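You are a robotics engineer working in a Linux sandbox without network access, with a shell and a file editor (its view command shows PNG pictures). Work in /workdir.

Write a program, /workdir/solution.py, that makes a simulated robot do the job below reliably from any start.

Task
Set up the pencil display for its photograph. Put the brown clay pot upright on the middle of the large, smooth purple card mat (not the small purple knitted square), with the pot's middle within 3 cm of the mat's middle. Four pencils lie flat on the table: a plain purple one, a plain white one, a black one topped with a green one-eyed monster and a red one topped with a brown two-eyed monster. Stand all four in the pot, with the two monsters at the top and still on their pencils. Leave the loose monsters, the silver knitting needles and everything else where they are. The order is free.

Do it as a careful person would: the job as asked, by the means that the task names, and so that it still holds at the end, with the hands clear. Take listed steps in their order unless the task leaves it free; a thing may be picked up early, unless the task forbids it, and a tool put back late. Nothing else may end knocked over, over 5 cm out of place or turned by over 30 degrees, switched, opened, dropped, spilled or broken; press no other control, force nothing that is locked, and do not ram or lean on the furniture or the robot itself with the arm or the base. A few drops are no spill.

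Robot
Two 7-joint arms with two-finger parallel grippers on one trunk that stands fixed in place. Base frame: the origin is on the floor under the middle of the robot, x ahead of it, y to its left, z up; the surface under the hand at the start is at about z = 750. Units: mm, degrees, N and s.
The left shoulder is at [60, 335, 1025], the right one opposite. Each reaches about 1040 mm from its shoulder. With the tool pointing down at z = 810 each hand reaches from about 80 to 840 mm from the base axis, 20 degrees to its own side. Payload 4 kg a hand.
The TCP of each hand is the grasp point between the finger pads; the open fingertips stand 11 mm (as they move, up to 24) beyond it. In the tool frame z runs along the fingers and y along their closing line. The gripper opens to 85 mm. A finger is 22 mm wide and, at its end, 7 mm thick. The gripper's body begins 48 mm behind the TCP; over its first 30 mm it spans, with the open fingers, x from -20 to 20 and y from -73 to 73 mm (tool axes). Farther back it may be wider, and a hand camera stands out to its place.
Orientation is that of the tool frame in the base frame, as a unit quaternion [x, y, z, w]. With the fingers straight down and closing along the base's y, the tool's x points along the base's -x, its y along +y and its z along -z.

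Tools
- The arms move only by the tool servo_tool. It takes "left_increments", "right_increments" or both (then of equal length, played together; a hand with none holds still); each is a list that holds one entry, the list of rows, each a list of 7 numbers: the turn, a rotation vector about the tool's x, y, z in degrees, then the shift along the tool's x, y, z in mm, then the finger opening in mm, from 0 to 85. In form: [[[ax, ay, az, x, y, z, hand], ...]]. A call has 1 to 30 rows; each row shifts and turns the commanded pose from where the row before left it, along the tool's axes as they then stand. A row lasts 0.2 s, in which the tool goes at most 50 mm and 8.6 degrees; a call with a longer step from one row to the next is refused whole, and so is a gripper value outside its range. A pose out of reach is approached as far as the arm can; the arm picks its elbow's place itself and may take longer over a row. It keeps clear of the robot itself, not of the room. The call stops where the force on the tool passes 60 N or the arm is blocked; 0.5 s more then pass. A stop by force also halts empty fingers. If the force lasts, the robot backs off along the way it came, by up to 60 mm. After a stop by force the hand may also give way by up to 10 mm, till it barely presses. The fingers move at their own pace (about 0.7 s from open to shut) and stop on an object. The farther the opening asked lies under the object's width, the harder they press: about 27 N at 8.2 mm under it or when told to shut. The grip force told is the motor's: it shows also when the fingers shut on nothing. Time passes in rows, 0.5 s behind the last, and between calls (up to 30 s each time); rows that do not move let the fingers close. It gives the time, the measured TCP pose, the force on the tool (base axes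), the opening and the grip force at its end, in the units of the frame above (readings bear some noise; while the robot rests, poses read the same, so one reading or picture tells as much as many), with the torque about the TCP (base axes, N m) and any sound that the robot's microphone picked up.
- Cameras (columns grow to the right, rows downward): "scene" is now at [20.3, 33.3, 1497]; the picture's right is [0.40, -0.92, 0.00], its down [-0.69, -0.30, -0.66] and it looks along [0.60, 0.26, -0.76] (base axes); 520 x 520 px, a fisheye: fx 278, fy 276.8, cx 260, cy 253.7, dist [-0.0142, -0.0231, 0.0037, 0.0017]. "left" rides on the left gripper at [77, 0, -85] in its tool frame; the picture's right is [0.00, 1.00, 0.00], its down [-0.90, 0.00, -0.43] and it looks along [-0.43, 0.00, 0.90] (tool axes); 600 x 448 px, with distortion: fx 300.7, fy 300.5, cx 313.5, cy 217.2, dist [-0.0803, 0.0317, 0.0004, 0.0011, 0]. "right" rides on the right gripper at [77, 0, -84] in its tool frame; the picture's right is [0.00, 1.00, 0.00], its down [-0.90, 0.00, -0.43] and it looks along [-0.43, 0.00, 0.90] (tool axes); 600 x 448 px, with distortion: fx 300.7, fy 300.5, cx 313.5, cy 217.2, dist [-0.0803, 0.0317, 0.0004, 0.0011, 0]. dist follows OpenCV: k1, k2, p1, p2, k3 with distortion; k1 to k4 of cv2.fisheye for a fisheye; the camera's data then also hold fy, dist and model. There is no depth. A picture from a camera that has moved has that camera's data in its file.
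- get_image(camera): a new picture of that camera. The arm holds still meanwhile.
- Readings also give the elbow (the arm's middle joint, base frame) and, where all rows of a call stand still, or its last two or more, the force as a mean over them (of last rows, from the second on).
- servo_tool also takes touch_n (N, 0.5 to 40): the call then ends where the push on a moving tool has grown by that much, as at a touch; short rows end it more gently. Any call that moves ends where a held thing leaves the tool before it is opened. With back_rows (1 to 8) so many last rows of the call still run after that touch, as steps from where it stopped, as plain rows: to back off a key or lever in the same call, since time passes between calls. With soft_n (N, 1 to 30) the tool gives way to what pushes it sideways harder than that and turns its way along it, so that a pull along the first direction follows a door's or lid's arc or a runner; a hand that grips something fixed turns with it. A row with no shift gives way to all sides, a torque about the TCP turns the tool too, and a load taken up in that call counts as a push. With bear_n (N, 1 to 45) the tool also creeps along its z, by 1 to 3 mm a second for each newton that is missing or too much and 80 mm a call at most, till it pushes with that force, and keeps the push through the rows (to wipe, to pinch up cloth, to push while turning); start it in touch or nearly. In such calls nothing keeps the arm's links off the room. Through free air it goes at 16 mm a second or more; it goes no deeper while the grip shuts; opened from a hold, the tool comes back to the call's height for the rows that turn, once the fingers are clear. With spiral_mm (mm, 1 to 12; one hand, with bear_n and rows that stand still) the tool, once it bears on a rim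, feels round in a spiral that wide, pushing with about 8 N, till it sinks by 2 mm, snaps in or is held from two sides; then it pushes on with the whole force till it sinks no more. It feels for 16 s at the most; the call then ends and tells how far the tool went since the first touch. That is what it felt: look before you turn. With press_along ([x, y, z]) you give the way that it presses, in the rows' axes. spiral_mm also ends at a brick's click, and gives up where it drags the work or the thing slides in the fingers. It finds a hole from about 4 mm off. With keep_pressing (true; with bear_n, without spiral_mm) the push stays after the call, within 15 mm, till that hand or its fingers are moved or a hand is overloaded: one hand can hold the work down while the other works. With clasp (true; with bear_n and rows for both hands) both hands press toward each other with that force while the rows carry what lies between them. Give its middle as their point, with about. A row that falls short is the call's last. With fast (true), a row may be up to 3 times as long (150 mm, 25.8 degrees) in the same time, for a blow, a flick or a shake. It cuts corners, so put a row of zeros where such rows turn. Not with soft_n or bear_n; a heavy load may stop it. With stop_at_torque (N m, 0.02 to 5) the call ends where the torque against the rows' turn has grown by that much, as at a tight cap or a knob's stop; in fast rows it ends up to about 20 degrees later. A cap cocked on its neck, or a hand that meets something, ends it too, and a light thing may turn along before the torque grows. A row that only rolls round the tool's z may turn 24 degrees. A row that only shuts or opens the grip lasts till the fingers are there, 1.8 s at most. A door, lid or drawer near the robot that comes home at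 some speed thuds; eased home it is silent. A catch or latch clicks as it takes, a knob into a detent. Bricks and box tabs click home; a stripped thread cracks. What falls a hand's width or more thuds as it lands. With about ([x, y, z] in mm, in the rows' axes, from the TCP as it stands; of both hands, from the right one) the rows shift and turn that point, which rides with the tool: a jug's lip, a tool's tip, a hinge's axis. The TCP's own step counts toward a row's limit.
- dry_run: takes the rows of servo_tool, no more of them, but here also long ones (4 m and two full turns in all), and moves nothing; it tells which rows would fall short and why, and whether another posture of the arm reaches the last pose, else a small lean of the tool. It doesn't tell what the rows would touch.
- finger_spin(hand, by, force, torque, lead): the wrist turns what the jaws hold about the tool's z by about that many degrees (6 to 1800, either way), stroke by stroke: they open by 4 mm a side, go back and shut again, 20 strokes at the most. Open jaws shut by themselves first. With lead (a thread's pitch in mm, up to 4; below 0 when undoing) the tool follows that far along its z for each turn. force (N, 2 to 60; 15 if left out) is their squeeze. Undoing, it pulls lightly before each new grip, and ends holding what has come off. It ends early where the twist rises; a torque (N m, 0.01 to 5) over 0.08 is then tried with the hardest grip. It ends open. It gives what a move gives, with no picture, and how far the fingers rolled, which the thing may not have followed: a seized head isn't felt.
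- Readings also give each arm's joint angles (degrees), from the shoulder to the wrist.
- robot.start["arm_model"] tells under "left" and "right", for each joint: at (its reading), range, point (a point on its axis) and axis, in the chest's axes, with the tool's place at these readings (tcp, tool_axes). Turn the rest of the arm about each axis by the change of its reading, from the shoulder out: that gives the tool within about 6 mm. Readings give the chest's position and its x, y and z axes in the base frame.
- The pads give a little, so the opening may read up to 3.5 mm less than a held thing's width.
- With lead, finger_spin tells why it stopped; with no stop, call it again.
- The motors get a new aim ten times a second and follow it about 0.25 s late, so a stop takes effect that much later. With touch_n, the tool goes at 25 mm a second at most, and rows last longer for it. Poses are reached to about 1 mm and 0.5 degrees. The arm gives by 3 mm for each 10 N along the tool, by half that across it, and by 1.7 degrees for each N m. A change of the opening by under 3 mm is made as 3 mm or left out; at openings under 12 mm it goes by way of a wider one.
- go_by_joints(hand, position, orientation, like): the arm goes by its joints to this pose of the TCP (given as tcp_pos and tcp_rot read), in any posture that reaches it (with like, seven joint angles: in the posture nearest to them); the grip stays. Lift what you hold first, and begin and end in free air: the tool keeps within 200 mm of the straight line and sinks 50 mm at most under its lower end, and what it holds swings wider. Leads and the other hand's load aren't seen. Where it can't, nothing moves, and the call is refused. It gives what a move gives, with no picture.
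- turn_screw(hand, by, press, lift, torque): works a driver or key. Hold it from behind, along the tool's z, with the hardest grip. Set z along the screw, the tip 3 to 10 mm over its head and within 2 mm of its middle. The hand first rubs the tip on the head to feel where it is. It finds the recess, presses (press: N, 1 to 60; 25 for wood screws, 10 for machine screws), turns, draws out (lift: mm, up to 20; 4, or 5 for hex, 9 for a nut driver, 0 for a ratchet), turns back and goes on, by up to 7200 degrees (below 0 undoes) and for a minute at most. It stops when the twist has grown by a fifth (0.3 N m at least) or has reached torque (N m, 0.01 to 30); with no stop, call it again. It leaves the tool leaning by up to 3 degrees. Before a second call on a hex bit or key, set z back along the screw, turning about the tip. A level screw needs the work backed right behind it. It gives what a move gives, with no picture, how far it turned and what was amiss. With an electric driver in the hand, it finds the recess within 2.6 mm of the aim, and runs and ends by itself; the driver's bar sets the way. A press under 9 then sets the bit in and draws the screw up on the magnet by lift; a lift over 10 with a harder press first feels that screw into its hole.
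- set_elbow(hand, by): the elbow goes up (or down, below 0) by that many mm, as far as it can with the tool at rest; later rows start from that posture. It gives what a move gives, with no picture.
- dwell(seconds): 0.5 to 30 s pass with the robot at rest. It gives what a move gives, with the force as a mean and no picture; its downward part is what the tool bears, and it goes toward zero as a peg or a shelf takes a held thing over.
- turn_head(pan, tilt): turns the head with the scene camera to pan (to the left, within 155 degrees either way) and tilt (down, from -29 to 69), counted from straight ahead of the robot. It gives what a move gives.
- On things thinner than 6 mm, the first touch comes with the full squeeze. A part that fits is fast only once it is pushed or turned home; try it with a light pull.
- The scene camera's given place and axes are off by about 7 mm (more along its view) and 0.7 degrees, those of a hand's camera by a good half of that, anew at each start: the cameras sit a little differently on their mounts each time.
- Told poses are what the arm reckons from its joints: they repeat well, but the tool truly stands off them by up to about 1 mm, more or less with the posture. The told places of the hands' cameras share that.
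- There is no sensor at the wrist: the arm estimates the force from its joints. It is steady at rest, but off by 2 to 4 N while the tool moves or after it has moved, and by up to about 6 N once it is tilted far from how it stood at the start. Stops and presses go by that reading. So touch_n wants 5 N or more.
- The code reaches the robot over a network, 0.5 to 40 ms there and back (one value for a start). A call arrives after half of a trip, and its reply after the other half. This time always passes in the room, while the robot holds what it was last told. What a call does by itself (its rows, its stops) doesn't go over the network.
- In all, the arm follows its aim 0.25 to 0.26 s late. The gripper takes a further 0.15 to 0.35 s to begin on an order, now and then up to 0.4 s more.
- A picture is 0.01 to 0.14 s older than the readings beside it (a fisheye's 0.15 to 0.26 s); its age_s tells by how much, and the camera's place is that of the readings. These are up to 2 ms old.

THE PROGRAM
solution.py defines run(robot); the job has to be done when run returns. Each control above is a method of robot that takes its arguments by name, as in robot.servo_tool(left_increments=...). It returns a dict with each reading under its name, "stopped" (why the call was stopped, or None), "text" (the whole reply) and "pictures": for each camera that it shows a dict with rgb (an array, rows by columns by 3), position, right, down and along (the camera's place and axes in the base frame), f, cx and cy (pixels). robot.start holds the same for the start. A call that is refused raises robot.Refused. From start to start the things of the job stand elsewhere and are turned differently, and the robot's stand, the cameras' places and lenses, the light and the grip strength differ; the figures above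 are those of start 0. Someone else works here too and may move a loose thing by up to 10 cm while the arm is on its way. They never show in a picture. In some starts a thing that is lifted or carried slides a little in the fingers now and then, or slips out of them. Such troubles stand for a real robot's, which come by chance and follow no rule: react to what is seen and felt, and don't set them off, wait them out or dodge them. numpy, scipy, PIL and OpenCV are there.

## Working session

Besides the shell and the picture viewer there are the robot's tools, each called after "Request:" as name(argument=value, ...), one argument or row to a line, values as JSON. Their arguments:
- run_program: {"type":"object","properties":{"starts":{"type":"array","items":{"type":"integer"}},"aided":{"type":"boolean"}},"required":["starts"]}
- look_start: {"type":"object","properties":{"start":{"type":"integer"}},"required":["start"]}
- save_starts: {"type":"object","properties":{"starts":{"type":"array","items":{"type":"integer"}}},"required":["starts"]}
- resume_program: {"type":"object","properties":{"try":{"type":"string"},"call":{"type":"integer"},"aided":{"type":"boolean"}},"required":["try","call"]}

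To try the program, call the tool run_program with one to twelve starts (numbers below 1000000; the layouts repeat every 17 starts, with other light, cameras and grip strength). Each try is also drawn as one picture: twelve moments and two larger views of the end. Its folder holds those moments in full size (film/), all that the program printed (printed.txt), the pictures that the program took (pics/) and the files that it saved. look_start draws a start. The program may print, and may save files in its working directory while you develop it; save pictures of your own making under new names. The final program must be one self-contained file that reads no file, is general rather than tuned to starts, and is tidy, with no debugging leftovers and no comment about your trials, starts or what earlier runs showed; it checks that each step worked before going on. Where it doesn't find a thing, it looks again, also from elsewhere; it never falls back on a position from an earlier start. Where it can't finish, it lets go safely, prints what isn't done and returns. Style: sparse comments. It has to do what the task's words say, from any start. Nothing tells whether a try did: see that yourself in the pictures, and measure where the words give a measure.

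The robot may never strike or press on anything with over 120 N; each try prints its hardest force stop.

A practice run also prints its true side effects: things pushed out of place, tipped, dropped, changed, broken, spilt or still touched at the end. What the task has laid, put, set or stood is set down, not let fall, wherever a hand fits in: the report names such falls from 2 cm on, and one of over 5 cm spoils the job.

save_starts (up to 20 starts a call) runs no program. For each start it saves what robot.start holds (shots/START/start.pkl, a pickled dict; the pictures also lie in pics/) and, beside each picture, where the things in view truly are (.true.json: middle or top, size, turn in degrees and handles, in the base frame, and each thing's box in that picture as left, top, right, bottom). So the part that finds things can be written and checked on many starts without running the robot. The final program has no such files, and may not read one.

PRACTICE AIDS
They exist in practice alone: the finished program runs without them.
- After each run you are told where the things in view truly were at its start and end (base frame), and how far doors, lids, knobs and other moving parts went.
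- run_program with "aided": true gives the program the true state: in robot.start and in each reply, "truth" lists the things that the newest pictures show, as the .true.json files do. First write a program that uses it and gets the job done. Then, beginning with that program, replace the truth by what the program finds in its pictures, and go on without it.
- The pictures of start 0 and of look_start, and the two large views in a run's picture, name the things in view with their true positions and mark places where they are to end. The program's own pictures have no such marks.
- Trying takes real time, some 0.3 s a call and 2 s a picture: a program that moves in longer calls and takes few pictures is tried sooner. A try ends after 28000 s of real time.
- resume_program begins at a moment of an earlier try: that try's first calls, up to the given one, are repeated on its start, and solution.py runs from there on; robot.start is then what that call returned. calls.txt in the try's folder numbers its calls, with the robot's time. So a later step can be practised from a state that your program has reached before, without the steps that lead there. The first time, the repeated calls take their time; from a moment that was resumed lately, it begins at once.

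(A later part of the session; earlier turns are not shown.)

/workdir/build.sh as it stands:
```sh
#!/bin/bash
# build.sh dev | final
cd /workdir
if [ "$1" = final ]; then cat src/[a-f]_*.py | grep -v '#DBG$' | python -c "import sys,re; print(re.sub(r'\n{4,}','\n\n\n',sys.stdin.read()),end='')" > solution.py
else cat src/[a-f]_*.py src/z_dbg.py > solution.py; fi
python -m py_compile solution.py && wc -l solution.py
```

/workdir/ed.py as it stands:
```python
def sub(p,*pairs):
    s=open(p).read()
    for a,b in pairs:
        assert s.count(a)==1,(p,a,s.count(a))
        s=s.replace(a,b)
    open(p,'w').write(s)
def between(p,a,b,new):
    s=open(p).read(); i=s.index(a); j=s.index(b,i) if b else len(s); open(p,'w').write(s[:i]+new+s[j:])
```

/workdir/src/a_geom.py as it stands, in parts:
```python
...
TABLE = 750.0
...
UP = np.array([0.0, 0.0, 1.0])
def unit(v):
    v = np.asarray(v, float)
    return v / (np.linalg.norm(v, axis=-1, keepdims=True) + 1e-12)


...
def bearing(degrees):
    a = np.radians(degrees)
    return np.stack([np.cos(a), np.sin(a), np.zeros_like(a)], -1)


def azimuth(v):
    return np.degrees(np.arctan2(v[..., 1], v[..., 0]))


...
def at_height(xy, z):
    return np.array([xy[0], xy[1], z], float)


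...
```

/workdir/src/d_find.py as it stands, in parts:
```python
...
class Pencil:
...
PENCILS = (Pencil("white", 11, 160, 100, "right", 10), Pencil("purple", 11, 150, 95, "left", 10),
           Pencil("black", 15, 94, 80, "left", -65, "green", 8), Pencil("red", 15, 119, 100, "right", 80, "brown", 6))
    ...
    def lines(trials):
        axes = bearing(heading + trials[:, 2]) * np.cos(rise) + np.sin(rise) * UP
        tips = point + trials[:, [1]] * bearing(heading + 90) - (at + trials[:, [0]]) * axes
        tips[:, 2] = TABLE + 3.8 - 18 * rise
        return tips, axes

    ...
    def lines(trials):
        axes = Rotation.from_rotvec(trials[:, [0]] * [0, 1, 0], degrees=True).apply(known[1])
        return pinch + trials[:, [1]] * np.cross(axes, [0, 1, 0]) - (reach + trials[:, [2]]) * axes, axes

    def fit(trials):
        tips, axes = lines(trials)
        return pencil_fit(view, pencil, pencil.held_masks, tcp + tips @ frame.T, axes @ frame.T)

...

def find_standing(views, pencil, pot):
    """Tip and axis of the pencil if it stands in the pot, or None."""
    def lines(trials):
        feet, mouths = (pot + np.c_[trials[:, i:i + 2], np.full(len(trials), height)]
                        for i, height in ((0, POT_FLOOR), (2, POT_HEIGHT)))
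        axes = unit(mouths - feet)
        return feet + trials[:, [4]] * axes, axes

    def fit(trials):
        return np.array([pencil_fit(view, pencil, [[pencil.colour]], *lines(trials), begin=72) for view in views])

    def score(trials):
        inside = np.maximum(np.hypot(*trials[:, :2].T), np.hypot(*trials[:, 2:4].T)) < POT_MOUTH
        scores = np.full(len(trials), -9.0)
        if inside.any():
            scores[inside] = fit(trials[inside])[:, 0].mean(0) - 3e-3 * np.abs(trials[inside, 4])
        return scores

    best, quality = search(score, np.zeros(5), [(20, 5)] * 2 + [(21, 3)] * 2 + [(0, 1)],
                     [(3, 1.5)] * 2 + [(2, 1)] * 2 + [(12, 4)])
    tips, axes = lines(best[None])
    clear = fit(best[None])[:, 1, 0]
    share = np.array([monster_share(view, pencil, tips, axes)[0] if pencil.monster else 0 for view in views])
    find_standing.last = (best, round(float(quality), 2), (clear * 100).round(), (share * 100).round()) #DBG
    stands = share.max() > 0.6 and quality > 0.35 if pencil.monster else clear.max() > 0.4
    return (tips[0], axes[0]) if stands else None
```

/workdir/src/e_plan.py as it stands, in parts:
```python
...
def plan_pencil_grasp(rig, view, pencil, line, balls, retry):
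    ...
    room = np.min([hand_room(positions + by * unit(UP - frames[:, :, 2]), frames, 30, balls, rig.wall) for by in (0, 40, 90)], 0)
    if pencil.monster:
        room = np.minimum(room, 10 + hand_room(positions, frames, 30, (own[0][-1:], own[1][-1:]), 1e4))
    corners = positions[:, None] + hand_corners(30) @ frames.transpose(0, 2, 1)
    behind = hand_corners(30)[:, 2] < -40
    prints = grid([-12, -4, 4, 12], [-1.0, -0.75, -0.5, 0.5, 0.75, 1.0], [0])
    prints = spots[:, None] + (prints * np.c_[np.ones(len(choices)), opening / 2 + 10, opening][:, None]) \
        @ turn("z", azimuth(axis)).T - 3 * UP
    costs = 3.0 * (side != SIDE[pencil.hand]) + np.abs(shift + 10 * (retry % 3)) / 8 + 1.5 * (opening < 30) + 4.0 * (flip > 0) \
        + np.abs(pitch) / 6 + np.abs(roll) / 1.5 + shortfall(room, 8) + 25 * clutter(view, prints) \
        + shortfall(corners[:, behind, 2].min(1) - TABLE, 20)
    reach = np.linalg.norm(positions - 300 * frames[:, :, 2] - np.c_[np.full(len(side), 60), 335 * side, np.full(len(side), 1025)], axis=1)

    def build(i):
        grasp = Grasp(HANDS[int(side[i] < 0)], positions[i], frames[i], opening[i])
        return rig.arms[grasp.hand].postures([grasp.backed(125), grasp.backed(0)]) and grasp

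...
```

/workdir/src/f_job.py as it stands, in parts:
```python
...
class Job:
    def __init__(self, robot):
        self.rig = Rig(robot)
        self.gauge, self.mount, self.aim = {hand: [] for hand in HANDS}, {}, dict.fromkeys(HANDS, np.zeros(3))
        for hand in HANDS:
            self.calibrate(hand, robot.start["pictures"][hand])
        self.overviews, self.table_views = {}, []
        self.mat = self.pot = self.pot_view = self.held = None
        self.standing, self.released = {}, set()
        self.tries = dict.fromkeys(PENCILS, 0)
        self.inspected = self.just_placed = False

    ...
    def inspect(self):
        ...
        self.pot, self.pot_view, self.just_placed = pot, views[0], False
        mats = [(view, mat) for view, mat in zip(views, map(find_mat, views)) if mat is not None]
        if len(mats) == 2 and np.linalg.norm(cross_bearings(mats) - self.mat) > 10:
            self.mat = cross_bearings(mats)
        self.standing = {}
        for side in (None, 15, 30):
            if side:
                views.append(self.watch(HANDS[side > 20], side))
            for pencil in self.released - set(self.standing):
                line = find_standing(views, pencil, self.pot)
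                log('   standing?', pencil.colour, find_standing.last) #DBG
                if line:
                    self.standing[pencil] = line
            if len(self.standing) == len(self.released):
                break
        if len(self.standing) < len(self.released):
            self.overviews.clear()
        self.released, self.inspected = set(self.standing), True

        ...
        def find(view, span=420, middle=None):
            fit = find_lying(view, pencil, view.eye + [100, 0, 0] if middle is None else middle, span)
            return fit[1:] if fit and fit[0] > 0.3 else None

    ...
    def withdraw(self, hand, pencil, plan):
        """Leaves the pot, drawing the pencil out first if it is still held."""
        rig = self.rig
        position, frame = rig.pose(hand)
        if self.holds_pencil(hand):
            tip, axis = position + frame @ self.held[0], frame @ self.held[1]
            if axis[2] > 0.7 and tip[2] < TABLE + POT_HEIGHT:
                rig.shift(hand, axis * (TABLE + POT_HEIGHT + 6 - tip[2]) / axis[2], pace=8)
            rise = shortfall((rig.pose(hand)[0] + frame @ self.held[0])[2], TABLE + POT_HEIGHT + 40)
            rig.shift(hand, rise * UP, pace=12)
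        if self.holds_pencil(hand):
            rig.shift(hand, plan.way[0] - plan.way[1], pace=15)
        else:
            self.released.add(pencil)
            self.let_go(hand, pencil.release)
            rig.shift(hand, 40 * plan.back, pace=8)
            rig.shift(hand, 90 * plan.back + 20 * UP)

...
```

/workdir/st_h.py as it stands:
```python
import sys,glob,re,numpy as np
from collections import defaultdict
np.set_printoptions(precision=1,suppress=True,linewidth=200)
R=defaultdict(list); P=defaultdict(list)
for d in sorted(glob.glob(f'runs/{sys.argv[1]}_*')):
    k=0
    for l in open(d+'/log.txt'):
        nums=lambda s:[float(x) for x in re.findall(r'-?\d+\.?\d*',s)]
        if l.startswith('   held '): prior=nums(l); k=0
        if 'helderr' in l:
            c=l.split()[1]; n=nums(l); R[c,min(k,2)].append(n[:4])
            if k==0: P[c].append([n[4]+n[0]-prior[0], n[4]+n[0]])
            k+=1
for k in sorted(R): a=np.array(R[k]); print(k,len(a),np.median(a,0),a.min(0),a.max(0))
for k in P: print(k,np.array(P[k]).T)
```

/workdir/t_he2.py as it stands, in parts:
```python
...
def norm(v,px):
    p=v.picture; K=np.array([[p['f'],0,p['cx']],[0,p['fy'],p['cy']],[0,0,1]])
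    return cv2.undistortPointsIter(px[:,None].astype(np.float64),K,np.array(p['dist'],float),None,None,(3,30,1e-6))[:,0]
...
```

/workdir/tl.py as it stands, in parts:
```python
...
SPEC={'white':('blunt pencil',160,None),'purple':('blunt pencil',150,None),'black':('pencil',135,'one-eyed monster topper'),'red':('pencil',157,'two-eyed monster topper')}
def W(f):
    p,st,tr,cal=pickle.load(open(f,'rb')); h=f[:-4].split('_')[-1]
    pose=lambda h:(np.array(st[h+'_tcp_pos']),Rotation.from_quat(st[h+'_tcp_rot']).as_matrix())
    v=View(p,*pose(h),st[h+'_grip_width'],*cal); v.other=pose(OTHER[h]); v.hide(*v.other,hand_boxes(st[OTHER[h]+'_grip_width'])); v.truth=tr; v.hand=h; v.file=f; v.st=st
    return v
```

```bash
cd /workdir && python - <<'E'
from ed import *
sub('src/e_plan.py',("np.abs(shift + 10 * (retry % 3)) / 8","np.abs(shift + 10 * (retry % 3) * (pencil.grip > 90)) / 8"))
sub('src/d_find.py',
('''def find_standing(views, pencil, pot):
    """Tip and axis of the pencil if it stands in the pot, or None."""''','''def find_standing(views, pencil, pot, known):
    """Tip and axis of the pencil if it stands in the pot, or None; known is its axis as it was last."""'''),
('''            scores[inside] = fit(trials[inside])[:, 0].mean(0) - 3e-3 * np.abs(trials[inside, 4])
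''','''            scores[inside] = fit(trials[inside])[:, 0].mean(0) - 3e-3 * np.abs(trials[inside, 4]) \\
                + 0.15 * (lines(trials[inside])[1] @ known - 1)
'''))
sub('src/f_job.py',
("self.standing, self.released = {}, set()","self.standing, self.released = {}, {}"),
("""            for pencil in self.released - set(self.standing):
                line = find_standing(views, pencil, self.pot)
""","""            for pencil in self.released.keys() - self.standing.keys():
                line = find_standing(views, pencil, self.pot, self.released[pencil])
"""),
("self.released, self.inspected = set(self.standing), True","self.released, self.inspected = {pencil: axis for pencil, (_, axis) in self.standing.items()}, True"),
("self.released.add(pencil)","self.released[pencil] = frame @ self.held[1]"))
E
cat > t_s.py <<'E'
# standing estimates vs truth on sight_pot pairs
from tl import *
import collections
E=collections.defaultdict(list)
for run in sys.argv[1:]:
  for d in sorted(glob.glob(f'runs/{run}*')):
    known={}
    for f in sorted(glob.glob(d+'/*sight_pot_left.pkl')):
        n=int(f.split('/')[-1][:3]); vs=[W(f),W(glob.glob(f'{d}/{n+1:03d}_*')[0])]
        tr=vs[0].truth+vs[1].truth; pot=find(tr,'clay pot'); pot=at_height(pot['centre'],TABLE)
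        for P in PENCILS:
            t=find(tr,*SPEC[P.colour][:2])
            if t and t['centre'][2]>800:
                k=known.get(P, unit(UP+0.45*bearing(P.azimuth)))
                g=find_standing(vs,P,pot,k)
                if g: known[P]=g[1]
                e=np.linalg.norm(g[0]+g[1]*SPEC[P.colour][1]/2-t['centre']) if g else np.nan
                E[P.colour].append(e)
                if not e<8: print(f[5:],P.colour,round(e,1),find_standing.last,t['tilt'],azimuth(t['centre']-pot).round(),g and azimuth(g[1]).round())
for k,e in E.items(): print(k,len(e),np.nanpercentile(e,[50,90,100]))
E
time python t_s.py 010 011
```

```text
010_start1/057_sight_pot_left.pkl purple nan (array([-16.5,  11.5,  20. ,   4. ,   0. ]), -0.13, array([ 9., 16.], dtype=float32), array([0, 0])) 32 12.0 None
010_start2/059_sight_pot_left.pkl black nan (array([ -7. ,  11.5,  16. , -15. ,   0. ]), 0.32, array([13., 85.], dtype=float32), array([ 0., 56.], dtype=float32)) 33 -55.0 None
010_start3/057_sight_pot_left.pkl black 11.5 (array([  7. ,  18.5,  20. , -10. ,   8. ]), 0.6, array([40., 98.], dtype=float32), array([40., 80.], dtype=float32)) 33 -21.0 -65.0
011_start10/060_sight_pot_left.pkl white 14.4 (array([-11.5, -18. ,  17. ,  14. , -12. ]), 0.11, array([ 0., 80.], dtype=float32), array([0, 0])) 35 42.0 48.0
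011_start11/029_sight_pot_left.pkl white 21.7 (array([-18.5, -13. ,   5. ,  15. ,   0. ]), 0.23, array([98.,  0.], dtype=float32), array([0, 0])) 39 17.0 50.0
011_start6/058_sight_pot_left.pkl white 10.1 (array([  7. , -11.5,   9. ,  10. ,  -8. ]), 0.24, array([ 6., 99.], dtype=float32), array([0, 0])) 35 56.0 85.0
011_start6/058_sight_pot_left.pkl purple 13.6 (array([  3. , -21.5,   2. ,  21. , -12. ]), 0.49, array([66., 90.], dtype=float32), array([0, 0])) 35 87.0 91.0
011_start7/075_sight_pot_left.pkl purple 14.8 (array([-13. , -18.5,   7. ,  17. ,   0. ]), 0.08, array([68.,  0.], dtype=float32), array([0, 0])) 42 94.0 61.0
011_start7/075_sight_pot_left.pkl black nan (array([ 21.5,   7. , -21. ,   2. ,  -4. ]), 0.16, array([55., 28.], dtype=float32), array([20., 20.], dtype=float32)) 50 -144.0 None
011_start7/086_sight_pot_left.pkl white 15.3 (array([-18.5, -10. ,  10. ,   9. ,   0. ]), 0.13, array([78., -1.], dtype=float32), array([0, 0])) 34 4.0 34.0
011_start7/086_sight_pot_left.pkl purple 21.1 (array([ -8., -20., -13.,   8.,  -4.]), 0.2, array([-0., 94.], dtype=float32), array([0, 0])) 42 94.0 100.0
011_start7/086_sight_pot_left.pkl black 10.0 (array([ 13.,  18., -18., -12.,   8.]), 0.36, array([89.,  6.], dtype=float32), array([85., 40.], dtype=float32)) 50 -123.0 -136.0
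011_start7/125_sight_pot_left.pkl white nan (array([ -2. , -21.5,  22. ,  -1. ,   0. ]), -0.05, array([ 0., 40.], dtype=float32), array([0, 0])) 31 11.0 None
011_start7/125_sight_pot_left.pkl black 9.4 (array([ 13.,  18., -16., -15.,   8.]), 0.39, array([80.,  6.], dtype=float32), array([94., 59.], dtype=float32)) 50 -117.0 -131.0
white 55 [ 2.4  5.  21.7]
purple 42 [ 2.9  4.9 21.1]
black 28 [ 5.8  8.4 11.5]
red 14 [2.3 5.2 7.1]
real	0m23.406s
user	0m23.374s
sys	0m0.204s
```

```bash
cd /workdir && ./build.sh dev
```

```text
1314 solution.py
```

Request:
run_program(
  starts=[14,15,16,17,22,23,24,28],
  aided=true,
)

```text
start 14: the program ran to its end; ended at 310 s after 179 calls; force stops 0; side effects: none; picture: runs/012_start14/film.png
truly, at the start (base frame, mm): clay pot middle [650.0, -24.0, 783.0], turned -73.0 degrees; display mat middle [836.0, 0.0, 751.0], turned -90.0 degrees; blunt pencil middle [520.0, 115.0, 754.0], turned -90.0 degrees; clay pot top [650.0, -24.0, 755.0], turned -73.0 degrees; blunt pencil middle [440.0, -140.0, 754.0], turned -90.0 degrees; pencil middle [413.0, 36.0, 761.0], turned -14.0 degrees; pencil middle [309.0, -25.0, 759.0], turned -92.0 degrees; knitting mill crank middle [590.0, 431.0, 918.0], turned to 0.0 degrees (shut 0.0, open 360.0); row counter button middle [560.0, 235.0, 774.0], slid to -0.0 (shut 0.0, open 4.0); three-eyed monster topper middle [538.0, -211.0, 771.0], turned -76.0 degrees; eyeless monster topper middle [535.0, -309.0, 766.0], turned -98.0 degrees; yarn oddment middle [520.0, 300.0, 766.0], turned -90.0 degrees; row counter middle [570.0, 235.0, 761.0], turned -90.0 degrees; yarn oddment middle [580.0, 312.0, 766.0], turned -40.0 degrees; eyeless monster topper middle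 [629.0, -306.0, 766.0], turned -80.0 degrees; shaggy monster topper middle [638.0, -235.0, 773.0], turned -110.0 degrees
truly, at the end (base frame, mm): clay pot middle [838.0, 2.0, 784.0], turned -73.0 degrees; display mat middle [836.0, 0.0, 751.0], turned -90.0 degrees; blunt pencil middle [852.0, 21.0, 821.0], turned -122.0 degrees; clay pot top [838.0, 2.0, 756.0], turned -73.0 degrees; blunt pencil middle [863.0, 5.0, 825.0], turned 156.0 degrees; pencil middle [841.0, -17.0, 813.0], turned 31.0 degrees; pencil middle [836.0, 26.0, 823.0], turned 140.0 degrees; knitting mill crank middle [590.0, 431.0, 918.0], turned to 0.0 degrees (shut 0.0, open 360.0); needle ring middle [590.0, 545.0, 901.0], turned to 0.0 degrees (shut 0.0, open 360.0); yarn oddment middle [520.0, 300.0, 766.0], turned -90.0 degrees; eyeless monster topper middle [535.0, -309.0, 766.0], turned -98.0 degrees; yarn oddment middle [580.0, 312.0, 766.0], turned -40.0 degrees; knitted square middle [526.0, -434.0, 753.0], its own corners [[487.0, -381.0, 754.0], [494.0, -482.0, 753.0], [563.0, -487.0, 753.0], [556.0, -387.0, 753.0]], 100% lying open; three-eyed monster topper middle [538.0, -211.0, 771.0], turned -76.0 degrees; row counter middle [570.0, 235.0, 761.0], turned -90.0 degrees; eyeless monster topper middle [629.0, -306.0, 766.0], turned -80.0 degrees
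truly, parts that move: knitting mill crank turns from 0 (shut) to 360 (open) degrees: 0 at the start, 0 to 0 on the way, 0 at the end; row counter button slides from 0 (shut) to 4 (open) mm: -0 at the start, -0 to -0 on the way, -0 at the end; needle ring turns from 0 (shut) to 360 (open) degrees: 0 at the start, 0 to 0 on the way, 0 at the end
The display is set up.

start 15: the program ran to its end; ended at 412 s after 228 calls; force stops 0; side effects: none; picture: runs/012_start15/film.png
truly, at the start (base frame, mm): clay pot middle [600.0, -157.0, 783.0], turned 97.0 degrees; display mat middle [836.0, -50.0, 751.0], turned -90.0 degrees; blunt pencil middle [520.0, 65.0, 754.0], turned -90.0 degrees; clay pot top [600.0, -157.0, 755.0], turned 97.0 degrees; blunt pencil middle [440.0, -190.0, 754.0], turned -90.0 degrees; pencil middle [413.0, -14.0, 761.0], turned -14.0 degrees; pencil middle [309.0, -75.0, 759.0], turned -92.0 degrees; row counter button middle [560.0, 185.0, 774.0], slid to -0.0 (shut 0.0, open 4.0); row counter middle [570.0, 185.0, 761.0], turned -90.0 degrees; yarn strand middle [634.0, 95.0, 751.0]; yarn oddment middle [520.0, 250.0, 766.0], turned -90.0 degrees; knitting mill crank middle [590.0, 381.0, 918.0], turned to 0.0 degrees (shut 0.0, open 360.0); yarn oddment middle [580.0, 262.0, 766.0], turned -40.0 degrees; yarn oddment middle [640.0, 250.0, 766.0], turned 10.0 degrees; eyeless monster topper middle [535.0, -359.0, 766.0], turned -98.0 degrees; three-eyed monster topper middle [538.0, -261.0, 771.0], turned -76.0 degrees
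truly, at the end (base frame, mm): clay pot middle [839.0, -46.0, 784.0], turned 97.0 degrees; display mat middle [836.0, -50.0, 751.0], turned -90.0 degrees; blunt pencil middle [846.0, -23.0, 824.0], turned -174.0 degrees; clay pot top [839.0, -46.0, 756.0], turned 97.0 degrees; blunt pencil middle [861.0, -34.0, 824.0], turned 177.0 degrees; pencil middle [839.0, -68.0, 819.0], turned -6.0 degrees; pencil middle [831.0, -23.0, 823.0], turned 104.0 degrees; knitting mill crank middle [590.0, 381.0, 918.0], turned to 0.0 degrees (shut 0.0, open 360.0); needle ring middle [590.0, 495.0, 901.0], turned to 0.0 degrees (shut 0.0, open 360.0); eyeless monster topper middle [535.0, -359.0, 766.0], turned -98.0 degrees; yarn oddment middle [520.0, 250.0, 766.0], turned -90.0 degrees; three-eyed monster topper middle [538.0, -261.0, 771.0], turned -76.0 degrees; yarn oddment middle [580.0, 262.0, 766.0], turned -40.0 degrees; knitted square middle [526.0, -484.0, 753.0], its own corners [[487.0, -431.0, 754.0], [494.0, -532.0, 753.0], [563.0, -537.0, 753.0], [556.0, -437.0, 753.0]], 100% lying open; eyeless monster topper middle [629.0, -356.0, 766.0], turned -80.0 degrees; shaggy monster topper middle [638.0, -285.0, 773.0], turned -110.0 degrees
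truly, parts that move: row counter button slides from 0 (shut) to 4 (open) mm: -0 at the start, -0 to -0 on the way, -0 at the end; knitting mill crank turns from 0 (shut) to 360 (open) degrees: 0 at the start, 0 to 0 on the way, 0 at the end; needle ring turns from 0 (shut) to 360 (open) degrees: 0 at the start, 0 to 0 on the way, 0 at the end
Looking again: the right arm finds no free way
The display is set up.

start 16: the program ran to its end; ended at 335 s after 197 calls; force stops 0; side effects: none; picture: runs/012_start16/film.png
truly, at the start (base frame, mm): clay pot middle [562.0, -119.0, 783.0], turned -27.0 degrees; display mat middle [836.0, 0.0, 751.0], turned -90.0 degrees; blunt pencil middle [520.0, 115.0, 754.0], turned -90.0 degrees; clay pot top [562.0, -119.0, 755.0], turned -27.0 degrees; blunt pencil middle [440.0, -140.0, 754.0], turned -90.0 degrees; pencil middle [413.0, 36.0, 761.0], turned -14.0 degrees; pencil middle [309.0, -25.0, 759.0], turned -92.0 degrees; row counter button middle [560.0, 235.0, 774.0], slid to -0.0 (shut 0.0, open 4.0); row counter middle [570.0, 235.0, 761.0], turned -90.0 degrees; three-eyed monster topper middle [538.0, -211.0, 771.0], turned -76.0 degrees; eyeless monster topper middle [535.0, -309.0, 766.0], turned -98.0 degrees; yarn strand middle [634.0, 145.0, 751.0]; yarn oddment middle [520.0, 300.0, 766.0], turned -90.0 degrees; yarn oddment middle [580.0, 312.0, 766.0], turned -40.0 degrees; knitting mill crank middle [590.0, 431.0, 918.0], turned to 0.0 degrees (shut 0.0, open 360.0); shaggy monster topper middle [638.0, -235.0, 773.0], turned -110.0 degrees
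truly, at the end (base frame, mm): clay pot middle [843.0, 3.0, 784.0], turned -28.0 degrees; display mat middle [836.0, 0.0, 751.0], turned -90.0 degrees; blunt pencil middle [857.0, 22.0, 822.0], turned -124.0 degrees; clay pot top [843.0, 3.0, 756.0], turned -28.0 degrees; blunt pencil middle [868.0, 8.0, 824.0], turned -174.0 degrees; pencil middle [840.0, -17.0, 816.0], turned 18.0 degrees; pencil middle [841.0, 28.0, 822.0], turned 127.0 degrees; knitting mill crank middle [590.0, 431.0, 918.0], turned to 0.0 degrees (shut 0.0, open 360.0); counter reset button middle [513.0, 524.0, 913.0], slid to -0.0 (shut 0.0, open 4.0); needle ring middle [590.0, 545.0, 901.0], turned to 0.0 degrees (shut 0.0, open 360.0); yarn oddment middle [520.0, 300.0, 766.0], turned -90.0 degrees; eyeless monster topper middle [535.0, -309.0, 766.0], turned -98.0 degrees; yarn oddment middle [580.0, 312.0, 766.0], turned -40.0 degrees; knitted square middle [526.0, -434.0, 753.0], its own corners [[487.0, -381.0, 754.0], [494.0, -482.0, 753.0], [563.0, -487.0, 753.0], [556.0, -387.0, 753.0]], 100% lying open; three-eyed monster topper middle [538.0, -211.0, 771.0], turned -76.0 degrees; row counter middle [570.0, 235.0, 761.0], turned -90.0 degrees
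truly, parts that move: row counter button slides from 0 (shut) to 4 (open) mm: -0 at the start, -0 to -0 on the way, -0 at the end; knitting mill crank turns from 0 (shut) to 360 (open) degrees: 0 at the start, 0 to 0 on the way, 0 at the end; counter reset button slides from 0 (shut) to 4 (open) mm: -0 at the start, -0 to -0 on the way, -0 at the end; needle ring turns from 0 (shut) to 360 (open) degrees: 0 at the start, 0 to 0 on the way, 0 at the end
Looking again: the purple pencil is not in the fingers
The display is set up.

start 17: the program ran to its end; ended at 322 s after 188 calls; force stops 0; side effects: none; picture: runs/012_start17/film.png
truly, at the start (base frame, mm): clay pot middle [573.0, -104.0, 783.0], turned -60.0 degrees; display mat middle [836.0, 0.0, 751.0], turned -90.0 degrees; blunt pencil middle [520.0, 115.0, 754.0], turned -90.0 degrees; clay pot top [573.0, -104.0, 755.0], turned -60.0 degrees; blunt pencil middle [440.0, -140.0, 754.0], turned -90.0 degrees; pencil middle [413.0, 36.0, 761.0], turned -14.0 degrees; pencil middle [309.0, -25.0, 759.0], turned -92.0 degrees; knitting mill crank middle [590.0, 431.0, 918.0], turned to 0.0 degrees (shut 0.0, open 360.0); three-eyed monster topper middle [538.0, -211.0, 771.0], turned -76.0 degrees; eyeless monster topper middle [535.0, -309.0, 766.0], turned -98.0 degrees; row counter button middle [560.0, 235.0, 774.0], slid to -0.0 (shut 0.0, open 4.0); shaggy monster topper middle [638.0, -235.0, 773.0], turned -110.0 degrees; yarn oddment middle [520.0, 300.0, 766.0], turned -90.0 degrees; eyeless monster topper middle [629.0, -306.0, 766.0], turned -80.0 degrees; row counter middle [570.0, 235.0, 761.0], turned -90.0 degrees; yarn oddment middle [580.0, 312.0, 766.0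], turned -40.0 degrees
truly, at the end (base frame, mm): clay pot middle [839.0, -4.0, 784.0], turned -60.0 degrees; display mat middle [836.0, 0.0, 751.0], turned -90.0 degrees; blunt pencil middle [850.0, 17.0, 821.0], turned 180.0 degrees; clay pot top [839.0, -4.0, 756.0], turned -60.0 degrees; blunt pencil middle [863.0, 4.0, 824.0], turned -167.0 degrees; pencil middle [839.0, -21.0, 812.0], turned 58.0 degrees; pencil middle [832.0, 20.0, 823.0], turned 131.0 degrees; knitting mill crank middle [590.0, 431.0, 918.0], turned to 0.0 degrees (shut 0.0, open 360.0); needle ring middle [590.0, 545.0, 901.0], turned to 0.0 degrees (shut 0.0, open 360.0); yarn oddment middle [520.0, 300.0, 766.0], turned -90.0 degrees; eyeless monster topper middle [535.0, -309.0, 766.0], turned -98.0 degrees; yarn oddment middle [580.0, 312.0, 766.0], turned -40.0 degrees; knitted square middle [526.0, -434.0, 753.0], its own corners [[487.0, -381.0, 754.0], [494.0, -482.0, 753.0], [563.0, -487.0, 753.0], [556.0, -387.0, 753.0]], 100% lying open; three-eyed monster topper middle [538.0, -211.0, 771.0], turned -76.0 degrees; row counter middle [570.0, 235.0, 761.0], turned -90.0 degrees; eyeless monster topper middle [629.0, -306.0, 766.0], turned -80.0 degrees
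truly, parts that move: knitting mill crank turns from 0 (shut) to 360 (open) degrees: 0 at the start, 0 to 0 on the way, 0 at the end; row counter button slides from 0 (shut) to 4 (open) mm: -0 at the start, -0 to -0 on the way, -0 at the end; needle ring turns from 0 (shut) to 360 (open) degrees: 0 at the start, 0 to 0 on the way, 0 at the end
The display is set up.

start 22: the program ran to its end; ended at 312 s after 188 calls; force stops 0; side effects: none; picture: runs/012_start22/film.png
truly, at the start (base frame, mm): clay pot middle [547.0, -150.0, 783.0], turned -78.0 degrees; display mat middle [836.0, -50.0, 751.0], turned -90.0 degrees; blunt pencil middle [520.0, 65.0, 754.0], turned -90.0 degrees; clay pot top [547.0, -150.0, 755.0], turned -78.0 degrees; blunt pencil middle [440.0, -190.0, 754.0], turned -90.0 degrees; pencil middle [413.0, -14.0, 761.0], turned -14.0 degrees; pencil middle [309.0, -75.0, 759.0], turned -92.0 degrees; eyeless monster topper middle [535.0, -359.0, 766.0], turned -98.0 degrees; eyeless monster topper middle [629.0, -356.0, 766.0], turned -80.0 degrees; knitted square middle [526.0, -484.0, 753.0], its own corners [[487.0, -431.0, 754.0], [494.0, -532.0, 753.0], [563.0, -537.0, 753.0], [556.0, -437.0, 753.0]], 100% lying open; shaggy monster topper middle [638.0, -285.0, 773.0], turned -110.0 degrees; knitted square middle [620.0, -490.0, 753.0], its own corners [[590.0, -431.0, 753.0], [580.0, -531.0, 753.0], [647.0, -549.0, 755.0], [658.0, -449.0, 753.0]], 100% lying open; three-eyed monster topper middle [538.0, -261.0, 771.0], turned -76.0 degrees; stuffing wad middle [717.0, -374.0, 759.0]; stuffing wad middle [720.0, -434.0, 762.0]; glue stick cap middle [800.0, -435.0, 830.0], turned -75.0 degrees
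truly, at the end (base frame, mm): clay pot middle [837.0, -53.0, 784.0], turned -78.0 degrees; display mat middle [836.0, -50.0, 751.0], turned -90.0 degrees; blunt pencil middle [849.0, -32.0, 823.0], turned -141.0 degrees; clay pot top [837.0, -53.0, 756.0], turned -78.0 degrees; blunt pencil middle [861.0, -44.0, 824.0], turned -168.0 degrees; pencil middle [838.0, -74.0, 818.0], turned 15.0 degrees; pencil middle [831.0, -29.0, 822.0], turned 149.0 degrees; knitting mill crank middle [590.0, 381.0, 918.0], turned to 0.0 degrees (shut 0.0, open 360.0); needle ring middle [590.0, 495.0, 901.0], turned to 0.0 degrees (shut 0.0, open 360.0); eyeless monster topper middle [535.0, -359.0, 766.0], turned -98.0 degrees; yarn oddment middle [520.0, 250.0, 766.0], turned -90.0 degrees; three-eyed monster topper middle [538.0, -261.0, 771.0], turned -76.0 degrees; yarn oddment middle [580.0, 262.0, 766.0], turned -40.0 degrees; knitted square middle [526.0, -484.0, 753.0], its own corners [[487.0, -431.0, 754.0], [494.0, -532.0, 753.0], [563.0, -537.0, 753.0], [556.0, -437.0, 753.0]], 100% lying open; eyeless monster topper middle [629.0, -356.0, 766.0], turned -80.0 degrees; shaggy monster topper middle [638.0, -285.0, 773.0], turned -110.0 degrees
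truly, parts that move: knitting mill crank turns from 0 (shut) to 360 (open) degrees: 0 at the start, 0 to 0 on the way, 0 at the end; needle ring turns from 0 (shut) to 360 (open) degrees: 0 at the start, 0 to 0 on the way, 0 at the end; row counter button slides from 0 (shut) to 4 (open) mm: -0 at the start, -0 to -0 on the way, -0 at the end; counter reset button slides from 0 (shut) to 4 (open) mm: -0 at the start, -0 to -0 on the way, -0 at the end
The display is set up.

start 23: the program ran to its end; ended at 334 s after 192 calls; force stops 0; side effects: none; picture: runs/012_start23/film.png
truly, at the start (base frame, mm): clay pot middle [562.0, -28.0, 783.0], turned -128.0 degrees; display mat middle [836.0, 0.0, 751.0], turned -90.0 degrees; blunt pencil middle [520.0, 115.0, 754.0], turned -90.0 degrees; clay pot top [562.0, -28.0, 755.0], turned -128.0 degrees; blunt pencil middle [440.0, -140.0, 754.0], turned -90.0 degrees; pencil middle [413.0, 36.0, 761.0], turned -14.0 degrees; pencil middle [309.0, -25.0, 759.0], turned -92.0 degrees; row counter button middle [560.0, 235.0, 774.0], slid to -0.0 (shut 0.0, open 4.0); knitting mill crank middle [590.0, 431.0, 918.0], turned to 0.0 degrees (shut 0.0, open 360.0); row counter middle [570.0, 235.0, 761.0], turned -90.0 degrees; yarn oddment middle [520.0, 300.0, 766.0], turned -90.0 degrees; three-eyed monster topper middle [538.0, -211.0, 771.0], turned -76.0 degrees; yarn oddment middle [580.0, 312.0, 766.0], turned -40.0 degrees; eyeless monster topper middle [535.0, -309.0, 766.0], turned -98.0 degrees; yarn strand middle [634.0, 145.0, 751.0]; yarn oddment middle [640.0, 300.0, 766.0], turned 10.0 degrees
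truly, at the end (base frame, mm): clay pot middle [838.0, 1.0, 784.0], turned -126.0 degrees; display mat middle [836.0, 0.0, 751.0], turned -90.0 degrees; blunt pencil middle [850.0, 21.0, 821.0], turned -174.0 degrees; clay pot top [838.0, 1.0, 756.0], turned -126.0 degrees; blunt pencil middle [858.0, -13.0, 831.0], turned -117.0 degrees; pencil middle [839.0, -17.0, 812.0], turned 58.0 degrees; pencil middle [825.0, 21.0, 821.0], turned 82.0 degrees; knitting mill crank middle [590.0, 431.0, 918.0], turned to 0.0 degrees (shut 0.0, open 360.0); needle ring middle [590.0, 545.0, 901.0], turned to 0.0 degrees (shut 0.0, open 360.0); yarn oddment middle [520.0, 300.0, 766.0], turned -90.0 degrees; eyeless monster topper middle [535.0, -309.0, 766.0], turned -98.0 degrees; yarn oddment middle [580.0, 312.0, 766.0], turned -40.0 degrees; knitted square middle [526.0, -434.0, 753.0], its own corners [[487.0, -381.0, 754.0], [494.0, -482.0, 753.0], [563.0, -487.0, 753.0], [556.0, -387.0, 753.0]], 100% lying open; three-eyed monster topper middle [538.0, -211.0, 771.0], turned -76.0 degrees; row counter middle [570.0, 235.0, 761.0], turned -90.0 degrees; eyeless monster topper middle [629.0, -306.0, 766.0], turned -80.0 degrees
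truly, parts that move: row counter button slides from 0 (shut) to 4 (open) mm: -0 at the start, -0 to -0 on the way, -0 at the end; knitting mill crank turns from 0 (shut) to 360 (open) degrees: 0 at the start, 0 to 0 on the way, 0 at the end; needle ring turns from 0 (shut) to 360 (open) degrees: 0 at the start, 0 to 0 on the way, 0 at the end; counter reset button slides from 0 (shut) to 4 (open) mm: -0 at the start, -0 to -0 on the way, -0 at the end
The display is set up.

start 24: the program ran to its end; ended at 349 s after 192 calls; force stops 0; side effects: none; picture: runs/012_start24/film.png
truly, at the start (base frame, mm): clay pot middle [587.0, -112.0, 783.0], turned -22.0 degrees; display mat middle [836.0, 0.0, 751.0], turned -90.0 degrees; blunt pencil middle [520.0, 115.0, 754.0], turned -90.0 degrees; clay pot top [587.0, -112.0, 755.0], turned -22.0 degrees; blunt pencil middle [440.0, -140.0, 754.0], turned -90.0 degrees; pencil middle [413.0, 36.0, 761.0], turned -14.0 degrees; pencil middle [309.0, -25.0, 759.0], turned -92.0 degrees; eyeless monster topper middle [535.0, -309.0, 766.0], turned -98.0 degrees; eyeless monster topper middle [629.0, -306.0, 766.0], turned -80.0 degrees; three-eyed monster topper middle [538.0, -211.0, 771.0], turned -76.0 degrees; knitted square middle [526.0, -434.0, 753.0], its own corners [[487.0, -381.0, 754.0], [494.0, -482.0, 753.0], [563.0, -487.0, 753.0], [556.0, -387.0, 753.0]], 100% lying open; shaggy monster topper middle [638.0, -235.0, 773.0], turned -110.0 degrees; knitted square middle [620.0, -440.0, 753.0], its own corners [[590.0, -381.0, 753.0], [580.0, -481.0, 753.0], [647.0, -499.0, 755.0], [658.0, -399.0, 753.0]], 100% lying open; stuffing wad middle [717.0, -324.0, 759.0]; stuffing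 wad middle [720.0, -384.0, 762.0]; knitted eye middle [550.0, -535.0, 764.0], turned 60.0 degrees
truly, at the end (base frame, mm): clay pot middle [848.0, 7.0, 784.0], turned -22.0 degrees; display mat middle [836.0, 0.0, 751.0], turned -90.0 degrees; blunt pencil middle [865.0, 24.0, 822.0], turned -178.0 degrees; clay pot top [848.0, 7.0, 756.0], turned -22.0 degrees; blunt pencil middle [874.0, 12.0, 824.0], turned -174.0 degrees; pencil middle [845.0, -11.0, 813.0], turned 13.0 degrees; pencil middle [849.0, 32.0, 822.0], turned 123.0 degrees; knitting mill crank middle [590.0, 431.0, 918.0], turned to 0.0 degrees (shut 0.0, open 360.0); needle ring middle [590.0, 545.0, 901.0], turned to 0.0 degrees (shut 0.0, open 360.0); yarn oddment middle [520.0, 300.0, 766.0], turned -90.0 degrees; eyeless monster topper middle [535.0, -309.0, 766.0], turned -98.0 degrees; yarn oddment middle [580.0, 312.0, 766.0], turned -40.0 degrees; knitted square middle [526.0, -434.0, 753.0], its own corners [[487.0, -381.0, 754.0], [494.0, -482.0, 753.0], [563.0, -487.0, 753.0], [556.0, -387.0, 753.0]], 100% lying open; three-eyed monster topper middle [538.0, -211.0, 771.0], turned -76.0 degrees; row counter middle [570.0, 235.0, 761.0], turned -90.0 degrees; eyeless monster topper middle [629.0, -306.0, 766.0], turned -80.0 degrees
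truly, parts that move: knitting mill crank turns from 0 (shut) to 360 (open) degrees: 0 at the start, 0 to 0 on the way, 0 at the end; needle ring turns from 0 (shut) to 360 (open) degrees: 0 at the start, 0 to 0 on the way, 0 at the end; row counter button slides from 0 (shut) to 4 (open) mm: -0 at the start, -0 to -0 on the way, -0 at the end
The display is set up.

start 28: the program ran to its end; ended at 322 s after 185 calls; force stops 0; side effects: none; picture: runs/012_start28/film.png
truly, at the start (base frame, mm): clay pot middle [653.0, -11.0, 783.0], turned 73.0 degrees; display mat middle [836.0, 50.0, 751.0], turned -90.0 degrees; blunt pencil middle [520.0, 165.0, 754.0], turned -90.0 degrees; clay pot top [653.0, -11.0, 755.0], turned 73.0 degrees; blunt pencil middle [440.0, -90.0, 754.0], turned -90.0 degrees; pencil middle [413.0, 86.0, 761.0], turned -14.0 degrees; pencil middle [309.0, 25.0, 759.0], turned -92.0 degrees; three-eyed monster topper middle [538.0, -161.0, 771.0], turned -76.0 degrees; eyeless monster topper middle [535.0, -259.0, 766.0], turned -98.0 degrees; shaggy monster topper middle [638.0, -185.0, 773.0], turned -110.0 degrees; row counter button middle [560.0, 285.0, 774.0], slid to -0.0 (shut 0.0, open 4.0); eyeless monster topper middle [629.0, -256.0, 766.0], turned -80.0 degrees; row counter middle [570.0, 285.0, 761.0], turned -90.0 degrees; yarn oddment middle [520.0, 350.0, 766.0], turned -90.0 degrees; knitting mill crank middle [590.0, 481.0, 918.0], turned to 0.0 degrees (shut 0.0, open 360.0); yarn oddment middle [580.0, 362.0, 766.0], turned -40.0 degrees
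truly, at the end (base frame, mm): clay pot middle [836.0, 50.0, 784.0], turned 74.0 degrees; display mat middle [836.0, 50.0, 751.0], turned -90.0 degrees; blunt pencil middle [851.0, 68.0, 821.0], turned -125.0 degrees; clay pot top [836.0, 50.0, 756.0], turned 74.0 degrees; blunt pencil middle [862.0, 50.0, 828.0], turned 153.0 degrees; pencil middle [837.0, 33.0, 812.0], turned 29.0 degrees; pencil middle [827.0, 73.0, 823.0], turned 153.0 degrees; knitting mill crank middle [590.0, 481.0, 918.0], turned to 0.0 degrees (shut 0.0, open 360.0); yarn oddment middle [520.0, 350.0, 766.0], turned -90.0 degrees; eyeless monster topper middle [535.0, -259.0, 766.0], turned -98.0 degrees; knitted square middle [526.0, -384.0, 753.0], its own corners [[487.0, -331.0, 754.0], [494.0, -432.0, 753.0], [563.0, -437.0, 753.0], [556.0, -337.0, 753.0]], 100% lying open; needle ring middle [590.0, 595.0, 901.0], turned to 0.0 degrees (shut 0.0, open 360.0); yarn oddment middle [580.0, 362.0, 766.0], turned -40.0 degrees; row counter middle [570.0, 285.0, 761.0], turned -90.0 degrees; knitted eye middle [510.0, -485.0, 764.0], turned -90.0 degrees; knitted eye middle [550.0, -485.0, 764.0], turned 60.0 degrees
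truly, parts that move: row counter button slides from 0 (shut) to 4 (open) mm: -0 at the start, -0 to -0 on the way, -0 at the end; knitting mill crank turns from 0 (shut) to 360 (open) degrees: 0 at the start, 0 to 0 on the way, 0 at the end; needle ring turns from 0 (shut) to 360 (open) degrees: 0 at the start, 0 to 0 on the way, 0 at the end; counter reset button slides from 0 (shut) to 4 (open) mm: -0 at the start, -0 to -0 on the way, -0 at the end
The display is set up.
```

```bash
cd /workdir; mkdir -p bak/v3 && cp src/*.py bak/v3/; python sm.py 012; python st_h.py 012 | tail -8; grep -n "TROUBLE" runs/012_start15/log.txt
```

```text
012_start14    t310  we:7/32/z825 pe:54/31/z821 bk:-81/37/z813 rd:95/34/z823 | 
012_start15    t412  we:29/33/z824 pe:73/27/z824 bk:-90/46/z819 rd:109/33/z823 | 14:MOVE pot [ 600 -157  783]>[594 -68 783] | 153:lay | 157:right arm finds no free way
012_start16    t335  we:11/33/z824 pe:54/30/z822 bk:-99/41/z816 rd:95/34/z822 | 93:stopped in row 5 (left hand): the held thing left the tool; the comm | 94:purple pencil is not in the fingers
012_start17    t322  we:18/32/z824 pe:62/31/z821 bk:-90/35/z812 rd:106/34/z823 | 14:MOVE pot [ 573 -104  783]>[531 -66 783]
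012_start22    t312  we:21/32/z824 pe:60/28/z823 bk:-87/45/z818 rd:104/33/z822 | 
012_start23    t334  we:-35/22/z831 pe:59/31/z821 bk:-87/35/z812 rd:123/35/z821 | 14:MOVE pot [562 -28 783]>[488  12 783]
012_start24    t348  we:11/33/z824 pe:45/29/z822 bk:-99/37/z813 rd:88/34/z822 | 149:MOVE pot [837   2 784]>[848   8 784]
012_start28    t322  we:0/29/z828 pe:50/32/z821 bk:-87/35/z812 rd:111/32/z823 | 
white [[   1.7    0.1   -0.8   -0.3   -0.4    0.5   -0.8   -1. ]
 [ -97.4 -100.2 -101.4 -100.3 -100.6  -99.8 -101.3 -101.3]]
purple [[ -1.7  -0.7  -1.3  -0.1  -1.6  -2.1  -2.3   0.2]
 [-96.2 -95.5 -85.8 -95.5 -96.2 -96.8 -98.2 -94.2]]
black [[ -2.6  -3.2  -3.   -4.1  -2.5  -2.7  -4.   -3.7  -2.3]
 [-82.8 -82.2 -82.8 -83.6 -81.6 -81.8 -83.4 -82.4 -80.9]]
red [[  -0.8   -3.    -3.9   -2.5   -1.7   -4.9   -3.8   -5.2]
 [ -99.3 -102.8 -103.  -100.7 -100.5 -103.8 -102.7 -104.9]]
158:TROUBLE the right arm finds no free way
```

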